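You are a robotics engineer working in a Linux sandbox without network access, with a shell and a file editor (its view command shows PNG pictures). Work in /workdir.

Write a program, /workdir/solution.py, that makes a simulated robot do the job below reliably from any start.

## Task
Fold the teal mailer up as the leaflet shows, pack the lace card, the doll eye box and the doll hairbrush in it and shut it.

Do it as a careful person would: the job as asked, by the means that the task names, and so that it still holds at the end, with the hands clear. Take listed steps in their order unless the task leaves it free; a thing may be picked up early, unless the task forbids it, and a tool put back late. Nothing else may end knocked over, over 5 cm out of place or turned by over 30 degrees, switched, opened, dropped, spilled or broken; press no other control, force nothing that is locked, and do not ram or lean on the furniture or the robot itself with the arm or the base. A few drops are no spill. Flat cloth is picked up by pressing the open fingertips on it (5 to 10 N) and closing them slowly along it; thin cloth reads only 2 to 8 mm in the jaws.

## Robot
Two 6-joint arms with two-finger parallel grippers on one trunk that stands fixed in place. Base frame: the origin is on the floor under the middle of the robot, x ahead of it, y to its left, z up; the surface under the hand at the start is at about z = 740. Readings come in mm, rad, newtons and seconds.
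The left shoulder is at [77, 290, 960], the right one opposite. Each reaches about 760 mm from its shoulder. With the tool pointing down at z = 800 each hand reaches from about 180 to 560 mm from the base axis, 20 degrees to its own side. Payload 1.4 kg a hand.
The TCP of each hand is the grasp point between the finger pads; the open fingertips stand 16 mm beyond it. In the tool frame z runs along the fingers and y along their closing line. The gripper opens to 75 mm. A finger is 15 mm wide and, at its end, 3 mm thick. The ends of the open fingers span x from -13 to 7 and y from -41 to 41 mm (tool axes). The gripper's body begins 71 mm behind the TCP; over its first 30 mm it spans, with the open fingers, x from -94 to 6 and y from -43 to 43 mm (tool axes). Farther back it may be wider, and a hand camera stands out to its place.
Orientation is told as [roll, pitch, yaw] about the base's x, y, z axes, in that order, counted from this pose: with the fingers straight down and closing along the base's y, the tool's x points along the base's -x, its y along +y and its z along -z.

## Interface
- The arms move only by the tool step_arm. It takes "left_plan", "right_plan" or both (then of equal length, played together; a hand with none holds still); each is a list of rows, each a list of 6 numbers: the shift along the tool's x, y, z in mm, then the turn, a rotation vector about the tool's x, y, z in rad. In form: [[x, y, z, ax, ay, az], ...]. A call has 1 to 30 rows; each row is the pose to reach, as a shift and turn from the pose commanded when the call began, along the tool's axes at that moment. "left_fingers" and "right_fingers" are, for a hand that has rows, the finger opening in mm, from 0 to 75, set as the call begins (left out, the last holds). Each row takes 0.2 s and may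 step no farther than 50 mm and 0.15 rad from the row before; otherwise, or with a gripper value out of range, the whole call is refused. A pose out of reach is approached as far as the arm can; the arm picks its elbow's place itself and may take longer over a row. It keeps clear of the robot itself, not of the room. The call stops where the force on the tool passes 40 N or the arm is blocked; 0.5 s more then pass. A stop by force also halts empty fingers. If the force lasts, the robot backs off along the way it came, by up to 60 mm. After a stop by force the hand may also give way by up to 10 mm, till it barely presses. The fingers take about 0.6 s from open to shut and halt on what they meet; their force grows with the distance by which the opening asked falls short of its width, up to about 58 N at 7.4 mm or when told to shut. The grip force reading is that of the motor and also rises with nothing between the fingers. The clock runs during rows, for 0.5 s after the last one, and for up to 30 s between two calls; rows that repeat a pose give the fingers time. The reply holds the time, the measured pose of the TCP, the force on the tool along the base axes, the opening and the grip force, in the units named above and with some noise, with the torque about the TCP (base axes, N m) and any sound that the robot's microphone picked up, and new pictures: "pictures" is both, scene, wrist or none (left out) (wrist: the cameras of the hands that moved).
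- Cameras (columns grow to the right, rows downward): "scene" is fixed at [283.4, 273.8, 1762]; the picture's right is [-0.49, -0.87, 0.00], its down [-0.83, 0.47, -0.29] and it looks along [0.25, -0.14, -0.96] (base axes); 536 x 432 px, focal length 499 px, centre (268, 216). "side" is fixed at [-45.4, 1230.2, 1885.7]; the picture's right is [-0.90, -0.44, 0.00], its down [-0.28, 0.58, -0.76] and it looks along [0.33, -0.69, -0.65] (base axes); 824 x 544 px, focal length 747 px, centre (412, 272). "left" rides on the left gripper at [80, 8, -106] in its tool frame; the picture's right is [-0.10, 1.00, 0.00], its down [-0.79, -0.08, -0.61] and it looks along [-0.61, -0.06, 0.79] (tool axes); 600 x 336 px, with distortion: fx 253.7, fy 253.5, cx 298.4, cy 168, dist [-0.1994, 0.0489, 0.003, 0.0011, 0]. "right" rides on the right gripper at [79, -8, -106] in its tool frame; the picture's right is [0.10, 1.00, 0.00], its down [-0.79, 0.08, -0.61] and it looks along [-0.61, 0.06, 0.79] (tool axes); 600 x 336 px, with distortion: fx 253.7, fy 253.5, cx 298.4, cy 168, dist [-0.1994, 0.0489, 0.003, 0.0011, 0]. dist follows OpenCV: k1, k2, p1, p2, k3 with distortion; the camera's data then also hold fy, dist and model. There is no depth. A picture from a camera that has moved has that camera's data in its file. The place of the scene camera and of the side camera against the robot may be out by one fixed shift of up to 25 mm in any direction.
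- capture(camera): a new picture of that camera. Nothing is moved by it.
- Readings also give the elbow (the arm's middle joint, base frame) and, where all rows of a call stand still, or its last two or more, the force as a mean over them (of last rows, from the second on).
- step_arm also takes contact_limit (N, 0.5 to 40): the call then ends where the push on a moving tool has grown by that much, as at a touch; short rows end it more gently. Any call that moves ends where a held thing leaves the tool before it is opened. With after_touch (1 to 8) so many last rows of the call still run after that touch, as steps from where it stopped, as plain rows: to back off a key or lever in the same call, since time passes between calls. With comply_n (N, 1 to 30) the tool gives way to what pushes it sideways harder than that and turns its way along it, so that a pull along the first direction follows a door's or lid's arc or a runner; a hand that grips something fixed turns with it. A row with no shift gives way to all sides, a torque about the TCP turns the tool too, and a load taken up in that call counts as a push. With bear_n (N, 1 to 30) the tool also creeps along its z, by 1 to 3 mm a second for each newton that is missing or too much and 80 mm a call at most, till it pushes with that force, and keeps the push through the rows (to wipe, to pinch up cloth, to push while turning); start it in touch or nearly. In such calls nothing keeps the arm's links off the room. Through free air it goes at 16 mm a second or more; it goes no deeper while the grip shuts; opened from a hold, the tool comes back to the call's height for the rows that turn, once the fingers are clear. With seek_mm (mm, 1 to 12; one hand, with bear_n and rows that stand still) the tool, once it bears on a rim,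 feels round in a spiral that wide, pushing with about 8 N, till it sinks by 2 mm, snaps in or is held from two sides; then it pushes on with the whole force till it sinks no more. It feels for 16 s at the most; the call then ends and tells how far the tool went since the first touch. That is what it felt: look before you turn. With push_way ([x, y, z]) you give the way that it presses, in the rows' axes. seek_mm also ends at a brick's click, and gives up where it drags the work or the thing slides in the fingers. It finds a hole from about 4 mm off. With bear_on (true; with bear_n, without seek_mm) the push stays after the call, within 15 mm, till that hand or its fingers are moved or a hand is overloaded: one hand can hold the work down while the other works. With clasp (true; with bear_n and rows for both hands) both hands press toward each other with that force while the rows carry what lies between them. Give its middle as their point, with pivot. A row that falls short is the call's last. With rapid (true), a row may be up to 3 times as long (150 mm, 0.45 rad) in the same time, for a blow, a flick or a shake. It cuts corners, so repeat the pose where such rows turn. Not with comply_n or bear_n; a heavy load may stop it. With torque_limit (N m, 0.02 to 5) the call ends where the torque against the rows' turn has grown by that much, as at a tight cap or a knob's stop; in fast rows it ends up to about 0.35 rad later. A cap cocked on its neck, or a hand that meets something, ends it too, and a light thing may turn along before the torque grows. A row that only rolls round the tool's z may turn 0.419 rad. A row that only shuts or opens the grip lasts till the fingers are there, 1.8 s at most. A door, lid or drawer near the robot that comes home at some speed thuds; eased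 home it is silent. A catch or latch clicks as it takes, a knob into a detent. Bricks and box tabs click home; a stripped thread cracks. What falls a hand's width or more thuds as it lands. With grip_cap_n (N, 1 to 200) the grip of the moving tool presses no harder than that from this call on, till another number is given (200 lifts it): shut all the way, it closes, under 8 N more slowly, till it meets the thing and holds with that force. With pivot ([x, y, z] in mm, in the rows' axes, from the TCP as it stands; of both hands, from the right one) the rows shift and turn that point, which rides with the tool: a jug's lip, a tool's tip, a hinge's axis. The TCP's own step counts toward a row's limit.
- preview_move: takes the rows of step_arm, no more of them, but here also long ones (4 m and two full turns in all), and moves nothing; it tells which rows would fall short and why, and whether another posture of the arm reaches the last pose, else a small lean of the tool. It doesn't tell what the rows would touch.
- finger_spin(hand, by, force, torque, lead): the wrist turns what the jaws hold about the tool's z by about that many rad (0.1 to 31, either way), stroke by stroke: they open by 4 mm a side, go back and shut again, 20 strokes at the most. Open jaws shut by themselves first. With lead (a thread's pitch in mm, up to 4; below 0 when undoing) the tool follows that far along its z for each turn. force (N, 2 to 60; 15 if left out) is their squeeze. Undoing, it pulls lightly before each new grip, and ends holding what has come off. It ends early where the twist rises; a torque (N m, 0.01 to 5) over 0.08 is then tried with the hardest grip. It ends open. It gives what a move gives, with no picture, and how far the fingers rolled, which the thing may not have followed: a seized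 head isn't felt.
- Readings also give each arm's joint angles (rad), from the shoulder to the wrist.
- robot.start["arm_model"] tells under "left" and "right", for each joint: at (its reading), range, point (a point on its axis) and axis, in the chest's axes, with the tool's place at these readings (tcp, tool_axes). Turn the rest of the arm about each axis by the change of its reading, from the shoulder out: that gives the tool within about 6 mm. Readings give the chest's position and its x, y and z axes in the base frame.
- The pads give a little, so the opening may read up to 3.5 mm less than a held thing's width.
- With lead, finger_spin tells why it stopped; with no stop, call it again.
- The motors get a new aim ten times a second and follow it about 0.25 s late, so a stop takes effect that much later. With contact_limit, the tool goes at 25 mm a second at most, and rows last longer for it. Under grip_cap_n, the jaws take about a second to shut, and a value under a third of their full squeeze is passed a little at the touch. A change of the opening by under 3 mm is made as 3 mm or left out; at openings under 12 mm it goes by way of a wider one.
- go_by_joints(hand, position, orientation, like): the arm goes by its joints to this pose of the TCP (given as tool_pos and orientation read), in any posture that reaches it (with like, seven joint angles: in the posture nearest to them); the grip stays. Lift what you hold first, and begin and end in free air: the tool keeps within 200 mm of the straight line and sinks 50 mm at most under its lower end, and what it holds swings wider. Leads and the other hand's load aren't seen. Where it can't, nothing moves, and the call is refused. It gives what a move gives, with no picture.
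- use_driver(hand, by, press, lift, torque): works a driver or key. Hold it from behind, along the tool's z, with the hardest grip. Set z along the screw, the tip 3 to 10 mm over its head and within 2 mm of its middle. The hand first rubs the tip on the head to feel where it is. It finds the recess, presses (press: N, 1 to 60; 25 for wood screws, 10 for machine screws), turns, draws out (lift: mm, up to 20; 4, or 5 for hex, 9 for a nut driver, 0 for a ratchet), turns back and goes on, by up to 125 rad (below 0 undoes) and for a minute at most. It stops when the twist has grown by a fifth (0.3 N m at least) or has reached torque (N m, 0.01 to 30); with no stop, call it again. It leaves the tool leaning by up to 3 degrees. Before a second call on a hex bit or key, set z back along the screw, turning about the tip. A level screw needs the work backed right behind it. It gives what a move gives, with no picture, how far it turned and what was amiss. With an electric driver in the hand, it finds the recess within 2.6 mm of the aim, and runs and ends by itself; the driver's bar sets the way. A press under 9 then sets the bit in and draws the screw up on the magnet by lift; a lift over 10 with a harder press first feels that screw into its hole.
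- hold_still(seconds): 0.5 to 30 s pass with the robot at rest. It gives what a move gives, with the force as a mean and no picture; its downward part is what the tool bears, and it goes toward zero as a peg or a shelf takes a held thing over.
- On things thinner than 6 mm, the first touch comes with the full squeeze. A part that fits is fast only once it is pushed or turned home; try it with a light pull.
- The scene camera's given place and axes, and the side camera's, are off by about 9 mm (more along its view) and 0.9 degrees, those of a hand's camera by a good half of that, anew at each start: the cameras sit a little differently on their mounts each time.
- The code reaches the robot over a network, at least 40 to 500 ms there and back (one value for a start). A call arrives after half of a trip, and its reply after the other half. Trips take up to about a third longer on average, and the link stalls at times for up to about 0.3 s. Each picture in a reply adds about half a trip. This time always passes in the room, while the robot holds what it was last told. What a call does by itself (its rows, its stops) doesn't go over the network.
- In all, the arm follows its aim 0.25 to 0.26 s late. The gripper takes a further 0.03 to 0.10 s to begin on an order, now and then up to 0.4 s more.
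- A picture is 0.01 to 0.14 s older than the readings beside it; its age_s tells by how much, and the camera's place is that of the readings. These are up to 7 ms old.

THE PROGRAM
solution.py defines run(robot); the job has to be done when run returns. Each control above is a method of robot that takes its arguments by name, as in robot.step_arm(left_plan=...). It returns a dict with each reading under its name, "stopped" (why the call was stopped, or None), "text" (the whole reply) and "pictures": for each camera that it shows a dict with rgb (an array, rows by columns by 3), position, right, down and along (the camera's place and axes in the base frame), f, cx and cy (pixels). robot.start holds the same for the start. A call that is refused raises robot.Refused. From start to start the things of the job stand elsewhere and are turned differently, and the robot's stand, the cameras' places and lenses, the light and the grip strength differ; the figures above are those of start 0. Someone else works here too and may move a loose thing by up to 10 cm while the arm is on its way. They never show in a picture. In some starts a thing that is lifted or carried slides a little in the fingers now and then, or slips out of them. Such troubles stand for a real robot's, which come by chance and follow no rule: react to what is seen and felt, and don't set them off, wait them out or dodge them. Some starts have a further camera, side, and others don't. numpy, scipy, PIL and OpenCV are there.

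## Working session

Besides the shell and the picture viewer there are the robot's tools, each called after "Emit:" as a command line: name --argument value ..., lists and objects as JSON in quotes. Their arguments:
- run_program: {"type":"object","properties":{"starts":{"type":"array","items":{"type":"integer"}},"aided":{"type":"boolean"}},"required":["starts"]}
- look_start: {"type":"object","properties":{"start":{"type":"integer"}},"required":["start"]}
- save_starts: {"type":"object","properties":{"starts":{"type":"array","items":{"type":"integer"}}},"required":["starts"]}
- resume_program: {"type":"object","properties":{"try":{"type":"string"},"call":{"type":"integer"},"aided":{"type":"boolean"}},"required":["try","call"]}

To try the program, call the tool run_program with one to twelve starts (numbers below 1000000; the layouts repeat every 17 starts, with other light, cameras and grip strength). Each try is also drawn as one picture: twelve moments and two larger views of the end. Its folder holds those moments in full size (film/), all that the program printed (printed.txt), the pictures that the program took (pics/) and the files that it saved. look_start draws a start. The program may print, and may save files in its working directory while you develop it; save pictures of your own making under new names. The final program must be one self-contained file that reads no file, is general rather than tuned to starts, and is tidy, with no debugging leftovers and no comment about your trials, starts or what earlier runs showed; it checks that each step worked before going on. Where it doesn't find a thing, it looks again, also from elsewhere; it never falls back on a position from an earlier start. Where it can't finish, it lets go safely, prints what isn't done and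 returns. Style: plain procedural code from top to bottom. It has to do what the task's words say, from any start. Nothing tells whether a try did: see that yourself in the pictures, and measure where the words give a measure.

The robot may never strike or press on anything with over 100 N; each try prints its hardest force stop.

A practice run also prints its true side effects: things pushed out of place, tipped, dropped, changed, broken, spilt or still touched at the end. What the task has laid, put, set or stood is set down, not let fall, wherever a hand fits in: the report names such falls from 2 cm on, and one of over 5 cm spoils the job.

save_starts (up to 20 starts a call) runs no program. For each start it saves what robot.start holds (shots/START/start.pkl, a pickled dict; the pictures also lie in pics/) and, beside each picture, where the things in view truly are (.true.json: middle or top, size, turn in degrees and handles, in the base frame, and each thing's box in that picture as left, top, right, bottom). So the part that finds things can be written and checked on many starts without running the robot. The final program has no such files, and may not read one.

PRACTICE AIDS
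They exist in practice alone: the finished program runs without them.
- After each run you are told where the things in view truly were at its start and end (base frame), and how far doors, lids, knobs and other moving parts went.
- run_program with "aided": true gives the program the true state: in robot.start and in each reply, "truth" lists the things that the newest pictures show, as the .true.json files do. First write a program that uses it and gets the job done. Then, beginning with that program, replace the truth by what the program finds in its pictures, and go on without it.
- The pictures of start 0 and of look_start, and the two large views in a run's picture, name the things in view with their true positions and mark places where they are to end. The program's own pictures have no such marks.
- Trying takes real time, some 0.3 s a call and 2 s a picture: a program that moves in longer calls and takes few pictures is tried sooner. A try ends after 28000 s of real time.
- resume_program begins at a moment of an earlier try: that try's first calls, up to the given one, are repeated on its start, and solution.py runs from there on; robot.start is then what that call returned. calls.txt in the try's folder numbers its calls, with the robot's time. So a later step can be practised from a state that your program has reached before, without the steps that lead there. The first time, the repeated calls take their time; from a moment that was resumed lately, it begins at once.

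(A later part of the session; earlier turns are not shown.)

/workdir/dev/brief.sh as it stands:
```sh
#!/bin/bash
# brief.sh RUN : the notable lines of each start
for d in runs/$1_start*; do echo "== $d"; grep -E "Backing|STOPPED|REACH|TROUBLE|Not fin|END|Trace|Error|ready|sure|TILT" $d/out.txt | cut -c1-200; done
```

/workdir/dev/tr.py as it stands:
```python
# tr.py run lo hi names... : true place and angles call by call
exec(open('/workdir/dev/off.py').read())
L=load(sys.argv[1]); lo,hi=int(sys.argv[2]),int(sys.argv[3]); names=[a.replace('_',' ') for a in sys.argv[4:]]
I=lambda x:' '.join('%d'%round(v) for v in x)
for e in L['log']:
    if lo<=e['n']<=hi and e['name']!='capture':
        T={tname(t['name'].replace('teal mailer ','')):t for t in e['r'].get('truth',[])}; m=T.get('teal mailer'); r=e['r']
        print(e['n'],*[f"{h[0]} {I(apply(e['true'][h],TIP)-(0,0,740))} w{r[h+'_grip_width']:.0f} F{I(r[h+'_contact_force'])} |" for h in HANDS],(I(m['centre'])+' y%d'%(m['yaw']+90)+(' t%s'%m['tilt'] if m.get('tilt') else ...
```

Emit:
run_program --starts '[10,11,15,16,1,2,6]' --aided true

```text
start 10: the program ran to its end; ended at 2162 s after 1106 calls; force stops 0; side effects: none; picture: runs/100_start10/film.png
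truly, at the start (base frame, mm): teal mailer middle [412.0, 214.0, 741.0], turned -69.0 degrees; lace card middle [327.0, -19.0, 748.0], turned -27.0 degrees; teal mailer inside top [416.0, 215.0, 743.0], turned -69.0 degrees; doll eye box middle [539.0, -99.0, 748.0], turned 94.0 degrees; doll hairbrush middle [607.0, -44.0, 748.0], turned -100.0 degrees; teal mailer front wall middle [321.0, 180.0, 741.0], turned to 0.0 degrees (shut 90.0, open 0.0); teal mailer left front ear middle [279.0, 295.0, 741.0], turned to -0.0 degrees (shut 90.0, open 0.0); pinned hair strip middle [335.0, -496.0, 756.0], turned 0.0 degrees; teal mailer left outer wall middle [365.0, 340.0, 741.0], turned to 0.0 degrees (shut 90.0, open 0.0); pinned hair strip middle [391.0, -496.0, 756.0], turned 0.0 degrees; teal mailer left wall top middle [351.0, 378.0, 741.0], turned to 0.0 degrees (shut 90.0, open 0.0); teal mailer right front ear middle [365.0, 65.0, 741.0], turned to -0.0 degrees (shut 90.0, open 0.0); pinned hair strip middle [447.0, -496.0, 756.0], turned 0.0 degrees; teal mailer back wall middle [504.0, 248.0, 741.0], turned to -0.0 degrees (shut 90.0, open 0.0); teal mailer left inner wall middle [337.0, 415.0, 741.0], turned to 0.0 degrees (shut 90.0, open 0.0); teal mailer left back ear middle [460.0, 363.0, 741.0], turned to 0.0 degrees (shut 90.0, open 0.0)
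truly, at the end (base frame, mm): teal mailer right wall top middle [387.0, -11.0, 815.0], turned to 85.2 degrees (shut 90.0, open 0.0); teal mailer left wall top middle [408.0, 178.0, 815.0], turned to 82.6 degrees (shut 90.0, open 0.0); teal mailer right lid wing middle [389.0, -1.0, 785.0], turned to 93.4 degrees (shut 90.0, open 0.0); teal mailer left lid wing middle [408.0, 167.0, 785.0], turned to 95.5 degrees (shut 90.0, open 0.0); teal mailer right outer wall middle [387.0, -14.0, 778.0], turned to 89.6 degrees (shut 90.0, open 0.0); teal mailer right inner wall middle [387.0, -7.0, 779.0], turned to 94.2 degrees (shut 90.0, open 0.0); teal mailer left outer wall middle [409.0, 181.0, 778.0], turned to 89.7 degrees (shut 90.0, open 0.0); teal mailer left inner wall middle [408.0, 174.0, 779.0], turned to 96.8 degrees (shut 90.0, open 0.0); teal mailer lid middle [398.0, 84.0, 812.0], turned to 91.3 degrees (shut 90.0, open 0.0); teal mailer front wall middle [336.0, 90.0, 778.0], turned to 89.5 degrees (shut 90.0, open 0.0); teal mailer tuck flap middle [339.0, 90.0, 777.0], turned to 88.4 degrees (shut 90.0, open 0.0); pinned hair strip middle [335.0, -208.0, 756.0], turned -180.0 degrees; pinned hair strip middle [391.0, -208.0, 756.0], turned -180.0 degrees; pinned hair strip middle [447.0, -208.0, 756.0], turned -180.0 degrees; teal mailer back wall middle [458.0, 77.0, 778.0], turned to 90.8 degrees (shut 90.0, open 0.0); pinned hair strip middle [503.0, -207.0, 756.0], turned -180.0 degrees
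truly, parts that move: teal mailer front wall turns from 90 (shut) to 0 (open) degrees: 0 at the start, 0 to 144 on the way, 89.5 at the end; teal mailer left front ear turns from 90 (shut) to 0 (open) degrees: -0 at the start, -14.6 to 165.8 on the way, 89.6 at the end; teal mailer left outer wall turns from 90 (shut) to 0 (open) degrees: 0 at the start, -0.1 to 90.7 on the way, 89.7 at the end; teal mailer left wall top turns from 90 (shut) to 0 (open) degrees: 0 at the start, -0.7 to 89.5 on the way, 82.6 at the end; teal mailer right front ear turns from 90 (shut) to 0 (open) degrees: -0 at the start, -19.8 to 165.1 on the way, 89.6 at the end; teal mailer back wall turns from 90 (shut) to 0 (open) degrees: -0 at the start, -0.1 to 145.8 on the way, 90.8 at the end; teal mailer left inner wall turns from 90 (shut) to 0 (open) degrees: 0 at the start, 0 to 137.1 on the way, 96.8 at the end; teal mailer left back ear turns from 90 (shut) to 0 (open) degrees: 0 at the start, -19.5 to 167 on the way, 89.6 at the end
real 1019 cpu 80 sim 2159.9

start 11: the program ran to its end; ended at 616 s after 370 calls; force stops 0; side effects: none; picture: runs/100_start11/film.png
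truly, at the start (base frame, mm): teal mailer middle [431.0, 143.0, 741.0], turned -113.0 degrees; lace card middle [478.0, -139.0, 748.0], turned -8.0 degrees; teal mailer inside top [434.0, 141.0, 743.0], turned -113.0 degrees; doll eye box middle [678.0, -121.0, 748.0], turned 117.0 degrees; doll hairbrush middle [604.0, -234.0, 748.0], turned -163.0 degrees; teal mailer right front ear middle [293.0, 69.0, 741.0], turned to -0.0 degrees (shut 90.0, open 0.0); teal mailer front wall middle [341.0, 182.0, 741.0], turned to 0.0 degrees (shut 90.0, open 0.0); pinned hair strip middle [385.0, -308.0, 756.0], turned 180.0 degrees; teal mailer right outer wall middle [377.0, 19.0, 741.0], turned to -0.0 degrees (shut 90.0, open 0.0); teal mailer right inner wall middle [346.0, -54.0, 741.0], turned to 0.0 degrees (shut 90.0, open 0.0); pinned hair strip middle [441.0, -308.0, 756.0], turned -180.0 degrees; teal mailer right wall top middle [361.0, -18.0, 741.0], turned to 0.0 degrees (shut 90.0, open 0.0); pinned hair strip middle [497.0, -308.0, 756.0], turned -180.0 degrees; teal mailer left front ear middle [390.0, 294.0, 741.0], turned to -0.0 degrees (shut 90.0, open 0.0); teal mailer right back ear middle [471.0, -8.0, 741.0], turned to 0.0 degrees (shut 90.0, open 0.0); teal mailer back wall middle [521.0, 104.0, 741.0], turned to -0.0 degrees (shut 90.0, open 0.0)
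truly, at the end (base frame, mm): teal mailer middle [312.0, 92.0, 741.0], turned -74.0 degrees; lace card middle [532.0, -157.0, 748.0], turned 18.0 degrees; teal mailer inside top [316.0, 93.0, 743.0], turned -74.0 degrees; doll eye box middle [678.0, -121.0, 748.0], turned 117.0 degrees; doll hairbrush middle [604.0, -234.0, 748.0], turned -163.0 degrees; teal mailer left lid wing middle [390.0, 230.0, 865.0], turned to 27.4 degrees (shut 90.0, open 0.0); teal mailer left back ear middle [353.0, 231.0, 773.0], turned to 1.3 degrees (shut 90.0, open 0.0); teal mailer left inner wall middle [254.0, 296.0, 755.0], turned to 21.5 degrees (shut 90.0, open 0.0); teal mailer right front ear middle [254.0, -52.0, 751.0], turned to 0.0 degrees (shut 90.0, open 0.0); teal mailer tuck flap middle [474.0, 138.0, 940.0], turned to 0.1 degrees (shut 90.0, open 0.0); teal mailer lid middle [432.0, 126.0, 859.0], turned to -0.4 degrees (shut 90.0, open 0.0); teal mailer left wall top middle [264.0, 260.0, 742.0], turned to -0.4 degrees (shut 90.0, open 0.0); teal mailer left outer wall middle [275.0, 222.0, 742.0], turned to 0.0 degrees (shut 90.0, open 0.0); teal mailer right lid wing middle [463.0, 16.0, 859.0], turned to 0.0 degrees (shut 90.0, open 0.0); teal mailer right inner wall middle [370.0, -113.0, 751.0], turned to 16.1 degrees (shut 90.0, open 0.0); teal mailer right outer wall middle [349.0, -38.0, 742.0], turned to 0.1 degrees (shut 90.0, open 0.0)
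truly, parts that move: teal mailer right front ear turns from 90 (shut) to 0 (open) degrees: -0 at the start, -0 to -0 on the way, 0 at the end; teal mailer front wall turns from 90 (shut) to 0 (open) degrees: 0 at the start, -0.3 to 41 on the way, 16.4 at the end; teal mailer right outer wall turns from 90 (shut) to 0 (open) degrees: -0 at the start, -0.1 to 0.1 on the way, 0.1 at the end; teal mailer right inner wall turns from 90 (shut) to 0 (open) degrees: 0 at the start, 0 to 44.7 on the way, 16.1 at the end; teal mailer right wall top turns from 90 (shut) to 0 (open) degrees: 0 at the start, -1.3 to 3.1 on the way, -1.1 at the end; teal mailer left front ear turns from 90 (shut) to 0 (open) degrees: -0 at the start, -0 to 0.1 on the way, 0.1 at the end; teal mailer right back ear turns from 90 (shut) to 0 (open) degrees: 0 at the start, -1 to 0 on the way, -1 at the end; teal mailer back wall turns from 90 (shut) to 0 (open) degrees: -0 at the start, -0.1 to 136.9 on the way, 61.9 at the end
real 288 cpu 39 sim 616.3

start 15: the program ran to its end; ended at 1573 s after 961 calls; force stops 0; side effects: none; picture: runs/100_start15/film.png
truly, at the start (base frame, mm): teal mailer middle [361.0, 55.0, 741.0], turned -68.0 degrees; lace card middle [251.0, -179.0, 748.0], turned -71.0 degrees; teal mailer inside top [365.0, 56.0, 743.0], turned -68.0 degrees; doll eye box middle [597.0, -77.0, 748.0], turned -12.0 degrees; doll hairbrush middle [566.0, -165.0, 748.0], turned -91.0 degrees; teal mailer right front ear middle [318.0, -96.0, 741.0], turned to -0.0 degrees (shut 90.0, open 0.0); teal mailer left front ear middle [225.0, 131.0, 741.0], turned to -0.0 degrees (shut 90.0, open 0.0); teal mailer front wall middle [271.0, 18.0, 741.0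], turned to 0.0 degrees (shut 90.0, open 0.0); pinned hair strip middle [285.0, -308.0, 756.0], turned 180.0 degrees; pinned hair strip middle [341.0, -308.0, 756.0], turned -180.0 degrees; teal mailer left outer wall middle [310.0, 180.0, 741.0], turned to 0.0 degrees (shut 90.0, open 0.0); teal mailer right wall top middle [428.0, -107.0, 741.0], turned to 0.0 degrees (shut 90.0, open 0.0); teal mailer right inner wall middle [442.0, -143.0, 741.0], turned to 0.0 degrees (shut 90.0, open 0.0); teal mailer right outer wall middle [412.0, -70.0, 741.0], turned to -0.0 degrees (shut 90.0, open 0.0); pinned hair strip middle [397.0, -308.0, 756.0], turned -180.0 degrees; teal mailer left wall top middle [295.0, 216.0, 741.0], turned to 0.0 degrees (shut 90.0, open 0.0)
truly, at the end (base frame, mm): teal mailer right wall top middle [393.0, -11.0, 815.0], turned to 85.5 degrees (shut 90.0, open 0.0); teal mailer left wall top middle [416.0, 178.0, 815.0], turned to 84.8 degrees (shut 90.0, open 0.0); teal mailer right lid wing middle [395.0, -2.0, 785.0], turned to 91.3 degrees (shut 90.0, open 0.0); teal mailer left lid wing middle [416.0, 169.0, 785.0], turned to 91.3 degrees (shut 90.0, open 0.0); teal mailer right outer wall middle [393.0, -14.0, 778.0], turned to 89.6 degrees (shut 90.0, open 0.0); teal mailer right inner wall middle [393.0, -7.0, 779.0], turned to 93.9 degrees (shut 90.0, open 0.0); teal mailer left outer wall middle [416.0, 181.0, 778.0], turned to 89.6 degrees (shut 90.0, open 0.0); teal mailer left inner wall middle [415.0, 174.0, 779.0], turned to 94.6 degrees (shut 90.0, open 0.0); teal mailer lid middle [405.0, 83.0, 812.0], turned to 91.1 degrees (shut 90.0, open 0.0); teal mailer front wall middle [343.0, 91.0, 778.0], turned to 89.3 degrees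 (shut 90.0, open 0.0); teal mailer back wall middle [465.0, 76.0, 778.0], turned to 91.0 degrees (shut 90.0, open 0.0); pinned hair strip middle [341.0, -308.0, 756.0], turned -180.0 degrees; pinned hair strip middle [397.0, -308.0, 756.0], turned -180.0 degrees; pinned hair strip middle [285.0, -308.0, 756.0], turned 180.0 degrees; pinned hair strip middle [453.0, -308.0, 756.0], turned -180.0 degrees; pinned hair strip middle [509.0, -308.0, 756.0], turned -180.0 degrees
truly, parts that move: teal mailer right front ear turns from 90 (shut) to 0 (open) degrees: -0 at the start, -19.4 to 167.6 on the way, 89.5 at the end; teal mailer left front ear turns from 90 (shut) to 0 (open) degrees: -0 at the start, -15.8 to 165.1 on the way, 89.6 at the end; teal mailer front wall turns from 90 (shut) to 0 (open) degrees: 0 at the start, 0 to 143.9 on the way, 89.3 at the end; teal mailer left outer wall turns from 90 (shut) to 0 (open) degrees: 0 at the start, -0.1 to 90.3 on the way, 89.6 at the end; teal mailer right wall top turns from 90 (shut) to 0 (open) degrees: 0 at the start, -1.3 to 89.9 on the way, 85.5 at the end; teal mailer right inner wall turns from 90 (shut) to 0 (open) degrees: 0 at the start, 0 to 133.9 on the way, 93.9 at the end; teal mailer right outer wall turns from 90 (shut) to 0 (open) degrees: -0 at the start, -0.1 to 90.4 on the way, 89.6 at the end; teal mailer left wall top turns from 90 (shut) to 0 (open) degrees: 0 at the start, -0.5 to 90.6 on the way, 84.8 at the end
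real 768 cpu 68 sim 1572.7

start 16: the program ran to its end; ended at 1254 s after 697 calls; force stops 0; side effects: none; picture: runs/100_start16/film.png
truly, at the start (base frame, mm): teal mailer middle [369.0, 112.0, 741.0], turned -122.0 degrees; lace card middle [321.0, -270.0, 748.0], turned 26.0 degrees; teal mailer inside top [372.0, 110.0, 743.0], turned -122.0 degrees; doll eye box middle [355.0, -187.0, 748.0], turned -105.0 degrees; doll hairbrush middle [542.0, -216.0, 748.0], turned -110.0 degrees; teal mailer right front ear middle [222.0, 58.0, 741.0], turned to -0.0 degrees (shut 90.0, open 0.0); teal mailer right outer wall middle [298.0, -3.0, 741.0], turned to -0.0 degrees (shut 90.0, open 0.0); teal mailer right wall top middle [277.0, -37.0, 741.0], turned to 0.0 degrees (shut 90.0, open 0.0); teal mailer right inner wall middle [256.0, -70.0, 741.0], turned to 0.0 degrees (shut 90.0, open 0.0); teal mailer front wall middle [285.0, 163.0, 741.0], turned to 0.0 degrees (shut 90.0, open 0.0); teal mailer right back ear middle [387.0, -43.0, 741.0], turned to 0.0 degrees (shut 90.0, open 0.0); pinned hair strip middle [341.0, -358.0, 756.0], turned -180.0 degrees; pinned hair strip middle [397.0, -358.0, 756.0], turned -180.0 degrees; teal mailer right lid wing middle [474.0, -87.0, 741.0], turned to 0.0 degrees (shut 90.0, open 0.0); pinned hair strip middle [285.0, -358.0, 756.0], turned 180.0 degrees; teal mailer back wall middle [452.0, 61.0, 741.0], turned to -0.0 degrees (shut 90.0, open 0.0)
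truly, at the end (base frame, mm): teal mailer middle [307.0, 67.0, 742.0], turned -63.0 degrees; lace card middle [321.0, -270.0, 748.0], turned 26.0 degrees; teal mailer inside top [310.0, 69.0, 743.0], turned -63.0 degrees; doll eye box middle [430.0, -253.0, 748.0], turned -172.0 degrees; doll hairbrush middle [542.0, -216.0, 748.0], turned -110.0 degrees; teal mailer left lid wing middle [368.0, 224.0, 859.0], turned to 27.9 degrees (shut 90.0, open 0.0); teal mailer tuck flap middle [484.0, 158.0, 918.0], turned to 0.1 degrees (shut 90.0, open 0.0); teal mailer right lid wing middle [480.0, 28.0, 850.0], turned to -0.0 degrees (shut 90.0, open 0.0); teal mailer left back ear middle [319.0, 211.0, 773.0], turned to 1.4 degrees (shut 90.0, open 0.0); teal mailer lid middle [428.0, 129.0, 850.0], turned to -16.1 degrees (shut 90.0, open 0.0); teal mailer right back ear middle [432.0, -6.0, 773.0], turned to 0.0 degrees (shut 90.0, open 0.0); teal mailer right front ear middle [278.0, -86.0, 751.0], turned to 0.2 degrees (shut 90.0, open 0.0); teal mailer right outer wall middle [369.0, -53.0, 742.0], turned to 0.2 degrees (shut 90.0, open 0.0); teal mailer right wall top middle [387.0, -88.0, 742.0], turned to 0.1 degrees (shut 90.0, open 0.0); teal mailer right inner wall middle [404.0, -122.0, 752.0], turned to 15.6 degrees (shut 90.0, open 0.0); teal mailer left inner wall middle [210.0, 255.0, 755.0], turned to 20.9 degrees (shut 90.0, open 0.0)
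truly, parts that move: teal mailer right front ear turns from 90 (shut) to 0 (open) degrees: -0 at the start, -0 to 0.3 on the way, 0.2 at the end; teal mailer right outer wall turns from 90 (shut) to 0 (open) degrees: -0 at the start, -0.1 to 0.7 on the way, 0.2 at the end; teal mailer right wall top turns from 90 (shut) to 0 (open) degrees: 0 at the start, -1.5 to 3.1 on the way, 0.1 at the end; teal mailer right inner wall turns from 90 (shut) to 0 (open) degrees: 0 at the start, 0 to 43.9 on the way, 15.6 at the end; teal mailer front wall turns from 90 (shut) to 0 (open) degrees: 0 at the start, 0 to 41.4 on the way, 15.5 at the end; teal mailer right back ear turns from 90 (shut) to 0 (open) degrees: 0 at the start, 0 to 0 on the way, 0 at the end; teal mailer right lid wing turns from 90 (shut) to 0 (open) degrees: 0 at the start, 0 to 0 on the way, -0 at the end; teal mailer back wall turns from 90 (shut) to 0 (open) degrees: -0 at the start, -0.1 to 121.7 on the way, 62.9 at the end
real 606 cpu 89 sim 1254.2

start 1: the program ran to its end; ended at 2116 s after 1219 calls; force stops 0; side effects: none; picture: runs/100_start1/film.png
truly, at the start (base frame, mm): teal mailer middle [345.0, 260.0, 741.0], turned -66.0 degrees; lace card middle [525.0, -63.0, 748.0], turned 119.0 degrees; teal mailer inside top [349.0, 262.0, 743.0], turned -66.0 degrees; doll eye box middle [437.0, -122.0, 748.0], turned 161.0 degrees; doll hairbrush middle [600.0, -67.0, 748.0], turned 96.0 degrees; pinned hair strip middle [285.0, -496.0, 756.0], turned 0.0 degrees; pinned hair strip middle [341.0, -496.0, 756.0], turned 0.0 degrees; teal mailer back wall middle [435.0, 300.0, 741.0], turned to -0.0 degrees (shut 90.0, open 0.0); pinned hair strip middle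 [397.0, -496.0, 756.0], turned 0.0 degrees; teal mailer front wall middle [256.0, 221.0, 741.0], turned to 0.0 degrees (shut 90.0, open 0.0); teal mailer right outer wall middle [399.0, 137.0, 741.0], turned to -0.0 degrees (shut 90.0, open 0.0); teal mailer right back ear middle [483.0, 187.0, 741.0], turned to 0.0 degrees (shut 90.0, open 0.0); teal mailer left outer wall middle [291.0, 384.0, 741.0], turned to 0.0 degrees (shut 90.0, open 0.0); pinned hair strip middle [453.0, -496.0, 756.0], turned 0.0 degrees; teal mailer right front ear middle [306.0, 109.0, 741.0], turned to -0.0 degrees (shut 90.0, open 0.0); teal mailer left back ear middle [384.0, 412.0, 741.0], turned to 0.0 degrees (shut 90.0, open 0.0)
truly, at the end (base frame, mm): teal mailer right wall top middle [380.0, -11.0, 815.0], turned to 85.0 degrees (shut 90.0, open 0.0); teal mailer left wall top middle [400.0, 178.0, 815.0], turned to 85.6 degrees (shut 90.0, open 0.0); teal mailer left lid wing middle [400.0, 171.0, 785.0], turned to 89.3 degrees (shut 90.0, open 0.0); teal mailer right lid wing middle [383.0, -2.0, 785.0], turned to 92.1 degrees (shut 90.0, open 0.0); teal mailer left outer wall middle [400.0, 182.0, 778.0], turned to 89.6 degrees (shut 90.0, open 0.0); teal mailer right outer wall middle [380.0, -14.0, 778.0], turned to 89.6 degrees (shut 90.0, open 0.0); teal mailer left inner wall middle [399.0, 175.0, 779.0], turned to 93.8 degrees (shut 90.0, open 0.0); teal mailer right inner wall middle [381.0, -7.0, 779.0], turned to 94.4 degrees (shut 90.0, open 0.0); teal mailer lid middle [390.0, 84.0, 812.0], turned to 91.2 degrees (shut 90.0, open 0.0); teal mailer front wall middle [328.0, 90.0, 778.0], turned to 89.5 degrees (shut 90.0, open 0.0); pinned hair strip middle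 [341.0, -208.0, 756.0], turned -180.0 degrees; pinned hair strip middle [397.0, -208.0, 756.0], turned -180.0 degrees; pinned hair strip middle [285.0, -208.0, 756.0], turned 180.0 degrees; pinned hair strip middle [453.0, -208.0, 756.0], turned -180.0 degrees; teal mailer back wall middle [451.0, 78.0, 778.0], turned to 90.9 degrees (shut 90.0, open 0.0); pinned hair strip middle [509.0, -208.0, 756.0], turned -180.0 degrees
truly, parts that move: teal mailer back wall turns from 90 (shut) to 0 (open) degrees: -0 at the start, -0.1 to 145 on the way, 90.9 at the end; teal mailer front wall turns from 90 (shut) to 0 (open) degrees: 0 at the start, 0 to 144.1 on the way, 89.5 at the end; teal mailer right outer wall turns from 90 (shut) to 0 (open) degrees: -0 at the start, -0.1 to 90.4 on the way, 89.6 at the end; teal mailer right back ear turns from 90 (shut) to 0 (open) degrees: 0 at the start, -5.7 to 163 on the way, 89.6 at the end; teal mailer left outer wall turns from 90 (shut) to 0 (open) degrees: 0 at the start, -0.1 to 90.3 on the way, 89.6 at the end; teal mailer right front ear turns from 90 (shut) to 0 (open) degrees: -0 at the start, -20.2 to 164.6 on the way, 89.6 at the end; teal mailer left back ear turns from 90 (shut) to 0 (open) degrees: 0 at the start, -17.7 to 166 on the way, 89.6 at the end; teal mailer left inner wall turns from 90 (shut) to 0 (open) degrees: 0 at the start, 0 to 137.8 on the way, 93.8 at the end
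real 1051 cpu 174 sim 2115.7

start 2: the program ran to its end; ended at 2777 s after 1332 calls; force stops 1, the hardest at 40 N; side effects: none; picture: runs/100_start2/film.png
truly, at the start (base frame, mm): teal mailer middle [395.0, 256.0, 741.0], turned -108.0 degrees; lace card middle [441.0, -95.0, 748.0], turned -62.0 degrees; teal mailer inside top [398.0, 254.0, 743.0], turned -108.0 degrees; doll eye box middle [340.0, -52.0, 748.0], turned -15.0 degrees; doll hairbrush middle [452.0, -4.0, 748.0], turned -174.0 degrees; pinned hair strip middle [391.0, -496.0, 756.0], turned 0.0 degrees; pinned hair strip middle [335.0, -496.0, 756.0], turned 0.0 degrees; pinned hair strip middle [447.0, -496.0, 756.0], turned 0.0 degrees; teal mailer front wall middle [302.0, 286.0, 741.0], turned to 0.0 degrees (shut 90.0, open 0.0); teal mailer right outer wall middle [353.0, 127.0, 741.0], turned to -0.0 degrees (shut 90.0, open 0.0); pinned hair strip middle [503.0, -496.0, 756.0], turned 0.0 degrees; teal mailer right front ear middle [265.0, 169.0, 741.0], turned to -0.0 degrees (shut 90.0, open 0.0); teal mailer back wall middle [488.0, 225.0, 741.0], turned to -0.0 degrees (shut 90.0, open 0.0); teal mailer right wall top middle [341.0, 89.0, 741.0], turned to 0.0 degrees (shut 90.0, open 0.0); teal mailer right back ear middle [449.0, 109.0, 741.0], turned to 0.0 degrees (shut 90.0, open 0.0); pinned hair strip middle [559.0, -496.0, 756.0], turned 0.0 degrees
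truly, at the end (base frame, mm): teal mailer left wall top middle [421.0, 192.0, 815.0], turned to 84.7 degrees (shut 90.0, open 0.0); teal mailer right wall top middle [394.0, 4.0, 815.0], turned to 84.1 degrees (shut 90.0, open 0.0); teal mailer left lid wing middle [421.0, 182.0, 785.0], turned to 95.3 degrees (shut 90.0, open 0.0); teal mailer right lid wing middle [396.0, 12.0, 785.0], turned to 89.2 degrees (shut 90.0, open 0.0); teal mailer left outer wall middle [421.0, 196.0, 778.0], turned to 89.7 degrees (shut 90.0, open 0.0); teal mailer left inner wall middle [420.0, 189.0, 779.0], turned to 94.7 degrees (shut 90.0, open 0.0); teal mailer right outer wall middle [393.0, 1.0, 778.0], turned to 89.7 degrees (shut 90.0, open 0.0); teal mailer right inner wall middle [394.0, 8.0, 779.0], turned to 95.3 degrees (shut 90.0, open 0.0); teal mailer lid middle [408.0, 98.0, 812.0], turned to 91.3 degrees (shut 90.0, open 0.0); teal mailer front wall middle [346.0, 107.0, 778.0], turned to 89.4 degrees (shut 90.0, open 0.0); pinned hair strip middle [391.0, -208.0, 756.0], turned -180.0 degrees; pinned hair strip middle [335.0, -208.0, 756.0], turned -180.0 degrees; pinned hair strip middle [447.0, -208.0, 756.0], turned -180.0 degrees; teal mailer back wall middle [468.0, 90.0, 778.0], turned to 90.9 degrees (shut 90.0, open 0.0); pinned hair strip middle [503.0, -207.0, 756.0], turned -180.0 degrees; pinned hair strip middle [559.0, -207.0, 756.0], turned -180.0 degrees
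truly, parts that move: teal mailer front wall turns from 90 (shut) to 0 (open) degrees: 0 at the start, 0 to 144.2 on the way, 89.4 at the end; teal mailer right outer wall turns from 90 (shut) to 0 (open) degrees: -0 at the start, -0.1 to 90.4 on the way, 89.7 at the end; teal mailer right front ear turns from 90 (shut) to 0 (open) degrees: -0 at the start, -20.3 to 161.4 on the way, 89.6 at the end; teal mailer back wall turns from 90 (shut) to 0 (open) degrees: -0 at the start, -0.1 to 146.4 on the way, 90.9 at the end; teal mailer right wall top turns from 90 (shut) to 0 (open) degrees: 0 at the start, -0.8 to 89.3 on the way, 84.1 at the end; teal mailer right back ear turns from 90 (shut) to 0 (open) degrees: 0 at the start, -8.6 to 165.9 on the way, 89.6 at the end; teal mailer left front ear turns from 90 (shut) to 0 (open) degrees: -0 at the start, -15.2 to 166.2 on the way, 89.6 at the end; teal mailer left outer wall turns from 90 (shut) to 0 (open) degrees: 0 at the start, -0.1 to 90.7 on the way, 89.7 at the end
real 1222 cpu 113 sim 2774.6

start 6: the program ran to its end; ended at 1927 s after 1033 calls; force stops 0; side effects: none; picture: runs/100_start6/film.png
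truly, at the start (base frame, mm): teal mailer middle [356.0, 173.0, 741.0], turned -100.0 degrees; lace card middle [530.0, -49.0, 748.0], turned 79.0 degrees; teal mailer inside top [360.0, 172.0, 743.0], turned -100.0 degrees; doll eye box middle [437.0, -75.0, 748.0], turned -10.0 degrees; doll hairbrush middle [514.0, -159.0, 748.0], turned 29.0 degrees; teal mailer front wall middle [259.0, 190.0, 741.0], turned to 0.0 degrees (shut 90.0, open 0.0); teal mailer left outer wall middle [379.0, 306.0, 741.0], turned to 0.0 degrees (shut 90.0, open 0.0); teal mailer left front ear middle [282.0, 311.0, 741.0], turned to -0.0 degrees (shut 90.0, open 0.0); pinned hair strip middle [285.0, -546.0, 756.0], turned 0.0 degrees; teal mailer left wall top middle [386.0, 345.0, 741.0], turned to 0.0 degrees (shut 90.0, open 0.0); teal mailer back wall middle [452.0, 156.0, 741.0], turned to -0.0 degrees (shut 90.0, open 0.0); pinned hair strip middle [341.0, -546.0, 756.0], turned 0.0 degrees; teal mailer left back ear middle [472.0, 277.0, 741.0], turned to 0.0 degrees (shut 90.0, open 0.0); teal mailer right front ear middle [239.0, 69.0, 741.0], turned to -0.0 degrees (shut 90.0, open 0.0); teal mailer left inner wall middle [393.0, 384.0, 741.0], turned to 0.0 degrees (shut 90.0, open 0.0); pinned hair strip middle [397.0, -546.0, 756.0], turned 0.0 degrees
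truly, at the end (base frame, mm): teal mailer left wall top middle [414.0, 178.0, 815.0], turned to 84.3 degrees (shut 90.0, open 0.0); teal mailer right wall top middle [391.0, -11.0, 815.0], turned to 81.9 degrees (shut 90.0, open 0.0); teal mailer left lid wing middle [414.0, 168.0, 785.0], turned to 94.0 degrees (shut 90.0, open 0.0); teal mailer right lid wing middle [393.0, -2.0, 785.0], turned to 91.9 degrees (shut 90.0, open 0.0); teal mailer left outer wall middle [414.0, 181.0, 778.0], turned to 89.7 degrees (shut 90.0, open 0.0); teal mailer right outer wall middle [391.0, -14.0, 778.0], turned to 89.7 degrees (shut 90.0, open 0.0); teal mailer left inner wall middle [413.0, 174.0, 779.0], turned to 95.1 degrees (shut 90.0, open 0.0); teal mailer right inner wall middle [392.0, -7.0, 779.0], turned to 97.5 degrees (shut 90.0, open 0.0); teal mailer lid middle [403.0, 83.0, 812.0], turned to 91.2 degrees (shut 90.0, open 0.0); teal mailer front wall middle [341.0, 91.0, 778.0], turned to 89.5 degrees (shut 90.0, open 0.0); teal mailer back wall middle [463.0, 76.0, 778.0], turned to 90.9 degrees (shut 90.0, open 0.0); pinned hair strip middle [341.0, -258.0, 756.0], turned -180.0 degrees; pinned hair strip middle [397.0, -258.0, 756.0], turned -180.0 degrees; pinned hair strip middle [285.0, -258.0, 756.0], turned -180.0 degrees; pinned hair strip middle [453.0, -258.0, 756.0], turned -180.0 degrees; pinned hair strip middle [509.0, -257.0, 756.0], turned -180.0 degrees
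truly, parts that move: teal mailer front wall turns from 90 (shut) to 0 (open) degrees: 0 at the start, 0 to 143.6 on the way, 89.5 at the end; teal mailer left outer wall turns from 90 (shut) to 0 (open) degrees: 0 at the start, -0.1 to 90.3 on the way, 89.7 at the end; teal mailer left front ear turns from 90 (shut) to 0 (open) degrees: -0 at the start, -13.7 to 164.4 on the way, 89.6 at the end; teal mailer left wall top turns from 90 (shut) to 0 (open) degrees: 0 at the start, -0.5 to 90.2 on the way, 84.3 at the end; teal mailer back wall turns from 90 (shut) to 0 (open) degrees: -0 at the start, -0.1 to 145.5 on the way, 90.9 at the end; teal mailer left back ear turns from 90 (shut) to 0 (open) degrees: 0 at the start, -18.9 to 166.5 on the way, 89.6 at the end; teal mailer right front ear turns from 90 (shut) to 0 (open) degrees: -0 at the start, -18.6 to 163.7 on the way, 89.6 at the end; teal mailer left inner wall turns from 90 (shut) to 0 (open) degrees: 0 at the start, 0 to 137 on the way, 95.1 at the end
real 911 cpu 83 sim 1924.7
```

```bash
cd /workdir; dev/brief.sh 100 | cut -c1-170
```

```text
== runs/100_start1
ready 24 station 424 -205 ck 98
  at 802 ['put_aside', 'pick_up', 'pick_up'] Backing off: the fingers did not close on the doll hairbrush
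STOPPED 850 stopped in row 2 (right hand): the arm was blocked (forearm on something outside); the commanded pose is now the measured one
  at 850 ['put_aside', 'put_on_table', 'put_down', 'settle', 'send'] Backing off: stopped in row 2 (right hand): the arm was blocked (forearm on something outside); the c
END front=90 back=91 lid=91 tuck=88? LFear=90 LBear=90 Lwing=89 Louter=90 Ltop=86 Linner=94 RFear=90 RBear=90 Rwing=92 Router=90 Rtop=85 Rinner=94
== runs/100_start10
ready 24 station 478 -205 ck 98
END front=90 back=91 lid=91 tuck=88 LFear=90 LBear=90 Lwing=96 Louter=90 Ltop=83 Linner=97 RFear=90 RBear=90 Rwing=93 Router=90 Rtop=85 Rinner=94
== runs/100_start11
ready 24 station 523 -301 ck 98
  sure 287 70 103
  sure 291 18 102
  at 291 ['fold_front_wall', 'slide_blank', 'drag', 'press_down', 'make_sure'] Backing off: the mailer is not where it was
  sure 304 71 105
  sure 308 27 101
  at 308 ['fold_front_wall', 'slide_blank', 'drag', 'press_down', 'make_sure'] Backing off: the mailer is not where it was
  sure 321 71 104
  sure 325 20 102
  at 325 ['fold_front_wall', 'slide_blank', 'drag', 'press_down', 'make_sure'] Backing off: the mailer is not where it was
  sure 338 71 106
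  sure 342 25 104
  at 342 ['fold_front_wall', 'slide_blank', 'drag', 'press_down', 'make_sure'] Backing off: the mailer is not where it was
  sure 355 69 104
  sure 359 20 102
  at 359 ['fold_front_wall', 'slide_blank', 'drag', 'press_down', 'make_sure'] Backing off: the mailer is not where it was
  at 370 ['do_job', 'do_job', 'fold'] Backing off: the mailer's front would not fold
Not finished: the mailer's front would not fold
== runs/100_start15
ready 24 station 412 -304 ck 98
  sure 540 67 97
END front=89 back=91 lid=91 tuck=89? LFear=90 LBear=90? Lwing=91 Louter=90 Ltop=85 Linner=95 RFear=90 RBear=90 Rwing=91 Router=90 Rtop=86 Rinner=94
== runs/100_start16
ready 24 station 433 -352 ck 98
  at 290 ['fold_back_wall', 'bend_back_wall', 'sweep', 'guide', 'guide'] Backing off: the left fingers are held up
  sure 308 63 117
  sure 312 71 96
  sure 415 79 128
  sure 497 75 115
  sure 515 81 117
  sure 617 81 118
  at 697 ['do_job', 'do_job', 'fold'] Backing off: the mailer's back would not fold
Not finished: the mailer's back would not fold
== runs/100_start2
ready 24 station 463 -205 ck 98
  sure 503 72 103
  at 713 ['fold_side', 'pull_walls_up', 'guide', 'guide'] Backing off: the right fingers are held up
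STOPPED 1317 stopped in row 6 (right hand): the force on the tool passed its limit at 40 N (the readings are from after the stop); the commanded pose is now the measured 
  at 1317 ['shut_lid', 'press_top', 'bear', 'follow', 'send'] Backing off: stopped in row 6 (right hand): the force on the tool passed its limit at 40 N (the readings are
END front=89 back=91 lid=91 tuck=88? LFear=90 LBear=90? Lwing=95 Louter=90 Ltop=85 Linner=95 RFear=90 RBear=90 Rwing=89 Router=90 Rtop=84 Rinner=95
== runs/100_start6
ready 24 station 418 -256 ck 101
END front=90 back=91 lid=91 tuck=88? LFear=90 LBear=90? Lwing=94 Louter=90 Ltop=84 Linner=95 RFear=90 RBear=90 Rwing=92 Router=90 Rtop=82 Rinner=98
```

```bash
cd /workdir && cut -c1-200 runs/100_start11/out.txt | sed -n 1,22p; echo; cut -c1-200 runs/100_start16/out.txt | sed -n 2,45p
```

```text
  find card:s77(-3 4 0) card:r82(-3 3 0) card:r71(-3 -0 0)  box:s71(-6 5 -1)  box:r80(-4 3 1)  box:r87(-6 0 1) rush:s86(-4 5 0) rush:r91(-3 2 0) rush:r91(-4 1 0)
ready 24 station 523 -301 ck 98
  pick[104] c0.0 p29 t0 w44 card:r70(-1 3 -1)
clear_way t202 (425 145 -23) off -6 2 0 s94  ck 121
  find card:r28(240 323 -12) card:s73(-3 3 1)  box:r27(126 288 73)  box:s71(-6 5 -1) rush:r18(177 400 -95) rush:s86(-4 5 0)
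slide_bla t239 (381 109 -2) off -5 2 1 s96  ck 139
fold t272 (381 109 -2) off -5 2 1 s94 Rinner=15/16 ck 160
fold t300 (380 109 -2) off -5 2 1 s94 front=17/17 ck 179
fold t334 (380 109 -2) off -5 2 1 s95 Linner=22/22 ck 200
fold t369 (379 109 -2) off -6 3 0 s94 Lwing=28/27 ck 221
fold t474 (310 92 16) off -5 2 1 s21,87 back=73/73 lift_b~9 bend_b~20 ck 285
  sure 287 70 103
  sure 291 18 102
  at 291 ['fold_front_wall', 'slide_blank', 'drag', 'press_down', 'make_sure'] Backing off: the mailer is not where it was
fold t504 (308 93 16) off -6 2 1 s91 front=15/16 back=64/64 ck 302
  sure 304 71 105
  sure 308 27 101
  at 308 ['fold_front_wall', 'slide_blank', 'drag', 'press_down', 'make_sure'] Backing off: the mailer is not where it was
fold t532 (309 93 16) off -5 2 -0 s91 front=16/16 ck 319
  sure 321 71 104
  sure 325 20 102
  at 325 ['fold_front_wall', 'slide_blank', 'drag', 'press_down', 'make_sure'] Backing off: the mailer is not where it was

ready 24 station 433 -352 ck 98
  pick[106] c0.0 p29 t0 w40  box:r66(8 3 0)
clear_way t207 (373 114 -31) off 4 2 1 s96  ck 122
  find card:r28(362 402 -18) card:s52(6 4 2)  box:r25(286 378 2)  box:s35(-95 -16 -65) rush:r21(150 359 -147) rush:s80(7 5 3) card:r79(8 0 2)  box:r68(8 2 1)
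slide_bla t262 (378 114 -5) off 5 1 1 s99  ck 145
slide_bla t294 (377 114 1) off 5 3 1 s100  ck 163
fold t329 (377 112 1) off 5 1 1 s99 Rinner=14/15 ck 184
fold t360 (377 113 1) off 5 2 1 s100 front=16/16 ck 205
fold t395 (377 113 1) off 5 2 1 s100 Linner=22/23 ck 226
fold t430 (376 113 1) off 4 2 -0 s100 Lwing=28/27 ck 247
  at 290 ['fold_back_wall', 'bend_back_wall', 'sweep', 'guide', 'guide'] Backing off: the left fingers are held up
fold t534 (280 69 25) off 6 2 0 s9,11,8,14,16,84 back=50/50 lid=-17/-18 lift_b~7 bend_b~28 ck 306
  sure 308 63 117
  sure 312 71 96
slide_bla t584 (372 120 5) off 5 2 1 s98  ck 325
slide_bla t615 (377 113 0) off 5 3 0 s97  ck 343
fold t734 (329 73 14) off 5 2 1 s39,9,14,14,94 back=53/54 LFear=59 lift_b~6 bend_b~22 ck 413
  sure 415 79 128
slide_bla t775 (377 118 2) off 4 3 -0 s94 LFear=59/-0 ck 431
fold t884 (324 74 21) off 5 2 0 s21,18,12,87 back=61/61 lift_b~6 bend_b~20 ck 495
  sure 497 75 115
slide_bla t921 (372 120 3) off 5 3 0 s95 LFear=57/-0 ck 513
  sure 515 81 117
slide_bla t952 (375 113 1) off 5 3 1 s95 LFear=55/-0 ck 531
fold t1062 (312 69 25) off 5 3 0 s17,18,83 back=62/62 lift_b~5 bend_b~20 ck 595
slide_bla t1109 (371 118 4) off 5 3 -0 s95 back=55/56 LFear=55/-0 ck 615
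  sure 617 81 118
slide_bla t1140 (374 116 2) off 4 4 -0 s95 LFear=55/-0 ck 633
fold t1249 (313 69 27) off 6 2 0 s17,18,82 back=63/63 lift_b~6 bend_b~21 ck 697
  at 697 ['do_job', 'do_job', 'fold'] Backing off: the mailer's back would not fold
Not finished: the mailer's back would not fold
real 606 cpu 89 sim 1254.2
```

```bash
cd /workdir && python3 dev/tr.py 100.11 245 277 back lid | sed 's/| r.*|/|/' ; python3 dev/tr.py 100.16 272 291 back lid | sed 's/| r.*|/|/'; grep -h "bend_b~" runs/100*/out.txt runs/09[19]*/out.txt | cut -c1-100
```

```text
245 l 466 190 118 w0 F6 3 -3 | 378 99 741 y-7 back=77 lid=5 
246 l 448 185 129 w0 F6 4 -1 | 378 99 741 y-7 back=89 lid=5 
247 l 432 182 127 w0 F7 3 -1 | 378 99 741 y-7 back=98 lid=5 
248 l 417 184 124 w0 F4 1 -1 | 378 99 741 y-7 back=104 lid=5 
249 l 547 183 61 w0 F-6 -2 1 | 378 99 741 y-7 back=43 lid=1 
250 l 518 176 37 w0 F3 1 -2 | 378 99 741 y-7 back=43 lid=1 
251 l 514 177 47 w0 F5 1 -1 | 378 99 741 y-7 back=46 lid=0 
252 l 504 177 57 w0 F4 2 -4 | 378 99 741 y-7 back=49 lid=0 
253 l 494 180 64 w0 F5 3 -3 | 378 99 741 y-7 back=57 lid=0 
254 l 485 181 70 w0 F4 4 -3 | 378 99 741 y-7 back=64 lid=-0 
255 l 476 180 79 w0 F4 3 -5 | 378 99 741 y-8 back=73 lid=0 
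256 l 465 180 84 w0 F4 0 -6 | 378 99 741 y-8 back=82 lid=0 
257 l 453 180 85 w0 F5 1 -3 | 378 99 741 y-8 back=90 lid=0 
258 l 444 180 86 w0 F6 3 -4 | 378 99 741 y-8 back=96 lid=1 
259 l 432 180 86 w0 F4 0 -3 | 378 99 741 y-8 back=104 lid=1 
260 l 417 180 82 w0 F5 2 -2 | 378 99 741 y-8 back=115 lid=1 
261 l 413 179 79 w0 F4 5 0 | 378 99 741 y-8 back=118 lid=1 
262 l 412 177 79 w0 F3 1 -1 | 375 97 741 y-7 back=118 lid=1 
263 l 411 176 79 w0 F1 2 0 | 374 96 741 y-7 back=117 lid=1 
264 l 404 178 73 w0 F3 2 -2 | 370 97 742 y-6 back=120 lid=1 
265 l 395 180 67 w0 F2 1 -1 | 364 97 741 y-4 back=122 lid=1 
266 l 390 180 63 w0 F3 0 1 | 360 97 741 y-2 back=123 lid=1 
267 l 381 182 53 w0 F5 0 -2 | 359 97 741 y-2 back=134 lid=1 
268 l 379 186 46 w0 F2 -1 1 | 356 99 741 y-1 back=135 lid=1 
269 l 389 192 32 w0 F2 -2 8 | 354 99 741 y-1 back=137 lid=2 
270 l 386 205 2 w0 F0 -3 6 | 323 96 741 y11 back=81 lid=0 
271 l 387 206 0 w0 F-1 -3 16 | 322 95 741 y12 back=75 lid=0 
272 l 378 187 46 w0 F2 2 -3 | 315 90 741 y15 back=73 lid=0 
273 l 396 182 64 w0 F-5 -1 2 | 315 90 741 y15 back=73 lid=0 
274 l 414 182 75 w0 F-2 -2 3 | 315 90 741 y15 back=73 lid=0 
275 l 429 179 82 w0 F-2 0 2 | 315 90 741 y15 back=73 lid=0 
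276 l 450 178 88 w0 F-3 -2 1 | 315 90 741 y15 back=73 lid=0 
277 l 497 278 77 w0 F-4 -4 1 | 315 90 741 y15 back=73 lid=0 
272 l 442 193 124 w0 F6 1 -1 | 368 106 741 y-3 back=91 lid=4 
273 l 428 194 124 w0 F4 2 0 | 368 106 741 y-3 back=97 lid=4 
274 l 411 190 121 w0 F6 2 -1 | 368 106 741 y-3 back=106 lid=4 
275 l 542 198 61 w0 F-3 0 1 | 368 106 741 y-3 back=44 lid=1 
276 l 513 188 37 w0 F3 2 -2 | 368 106 741 y-3 back=44 lid=1 
277 l 508 187 50 w0 F6 2 -3 | 368 106 741 y-3 back=44 lid=0 
278 l 498 186 56 w0 F4 1 -3 | 368 106 741 y-3 back=51 lid=0 
279 l 489 186 63 w0 F3 1 -6 | 368 106 741 y-3 back=59 lid=-1 
280 l 480 188 67 w0 F1 1 -4 | 368 106 741 y-3 back=67 lid=-6 
281 l 470 189 71 w0 F5 2 -1 | 368 106 742 y-3 back=75 lid=-7 
282 l 463 190 73 w0 F4 1 -6 | 368 106 742 y-3 back=81 lid=-12 
283 l 455 191 75 w0 F10 1 -9 | 368 106 742 y-3 t1 back=86 lid=-15 
284 l 444 193 75 w0 F8 2 -6 | 366 107 742 y-2 t1 back=92 lid=-22 
285 l 432 194 73 w0 F8 4 -6 | 365 107 742 y-2 back=99 lid=-30 
286 l 423 194 71 w0 F9 3 -2 | 364 107 742 y-1 back=106 lid=-39 
287 l 421 194 70 w0 F9 5 -2 | 364 107 742 y-1 back=108 lid=-41 
288 l 389 178 71 w0 F1 0 0 | 295 66 743 y16 t1 back=59 lid=-18 
289 l 388 178 71 w0 F0 1 0 | 295 65 743 y16 t1 back=59 lid=-18 
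290 l 378 182 58 w0 F2 1 -4 | 292 62 741 y18 back=53 lid=-18 
291 l 378 182 58 w0 F-1 1 0 | 291 62 741 y18 back=52 lid=-18 
fold t635 (338 96 1) off 0 -0 0 s90 back=80/80 LBear=-0/-6 RBear=-0/-6 lift_b~7 bend_b~8 ck 369
fold t724 (347 95 3) off 0 -1 -0 s88 back=82/82 LBear=-0/-8 RBear=-0/-8 lift_b~5 bend_b~10 ck 363
fold t474 (310 92 16) off -5 2 1 s21,87 back=73/73 lift_b~9 bend_b~20 ck 285
fold t419 (320 97 5) off -13 -0 0 s91 back=80/80 LBear=-0/-6 RBear=-0/-6 lift_b~6 bend_b~9 ck 258
fold t534 (280 69 25) off 6 2 0 s9,11,8,14,16,84 back=50/50 lid=-17/-18 lift_b~7 bend_b~28 ck 306
fold t734 (329 73 14) off 5 2 1 s39,9,14,14,94 back=53/54 LFear=59 lift_b~6 bend_b~22 ck 413
fold t884 (324 74 21) off 5 2 0 s21,18,12,87 back=61/61 lift_b~6 bend_b~20 ck 495
fold t1062 (312 69 25) off 5 3 0 s17,18,83 back=62/62 lift_b~5 bend_b~20 ck 595
fold t1249 (313 69 27) off 6 2 0 s17,18,82 back=63/63 lift_b~6 bend_b~21 ck 697
fold t747 (300 78 22) off -11 -0 -0 s18,89 back=64/64 lift_b~9 bend_b~20 ck 361
fold t1048 (363 108 5) off -12 -0 -0 s84 back=84/83 LBear=1/-9 RBear=0/-9 lift_b~7 bend_b~10 ck 496
fold t605 (327 98 3) off -7 -1 0 s92 back=81/81 LBear=-0/-7 RBear=-0/-7 lift_b~7 bend_b~11 ck 324
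fold t448 (359 108 5) off -8 0 -0 s89 back=82/82 LBear=-0/-7 RBear=-0/-7 lift_b~5 bend_b~9 ck 281
fold t530 (340 103 4) off -3 -6 -1 s92 back=80/80 LBear=-0/-6 RBear=-0/-6 lift_b~8 bend_b~10 ck 335
fold t484 (357 104 6) off -16 6 0 s87 back=82/81 LBear=-0/-7 Lwing=28/28 RBear=-0/-7 lift_b~7 bend_b
fold t579 (344 101 4) off 0 1 -0 s90 back=81/81 LBear=0/-7 RBear=-0/-7 lift_b~5 bend_b~9 ck 324
```

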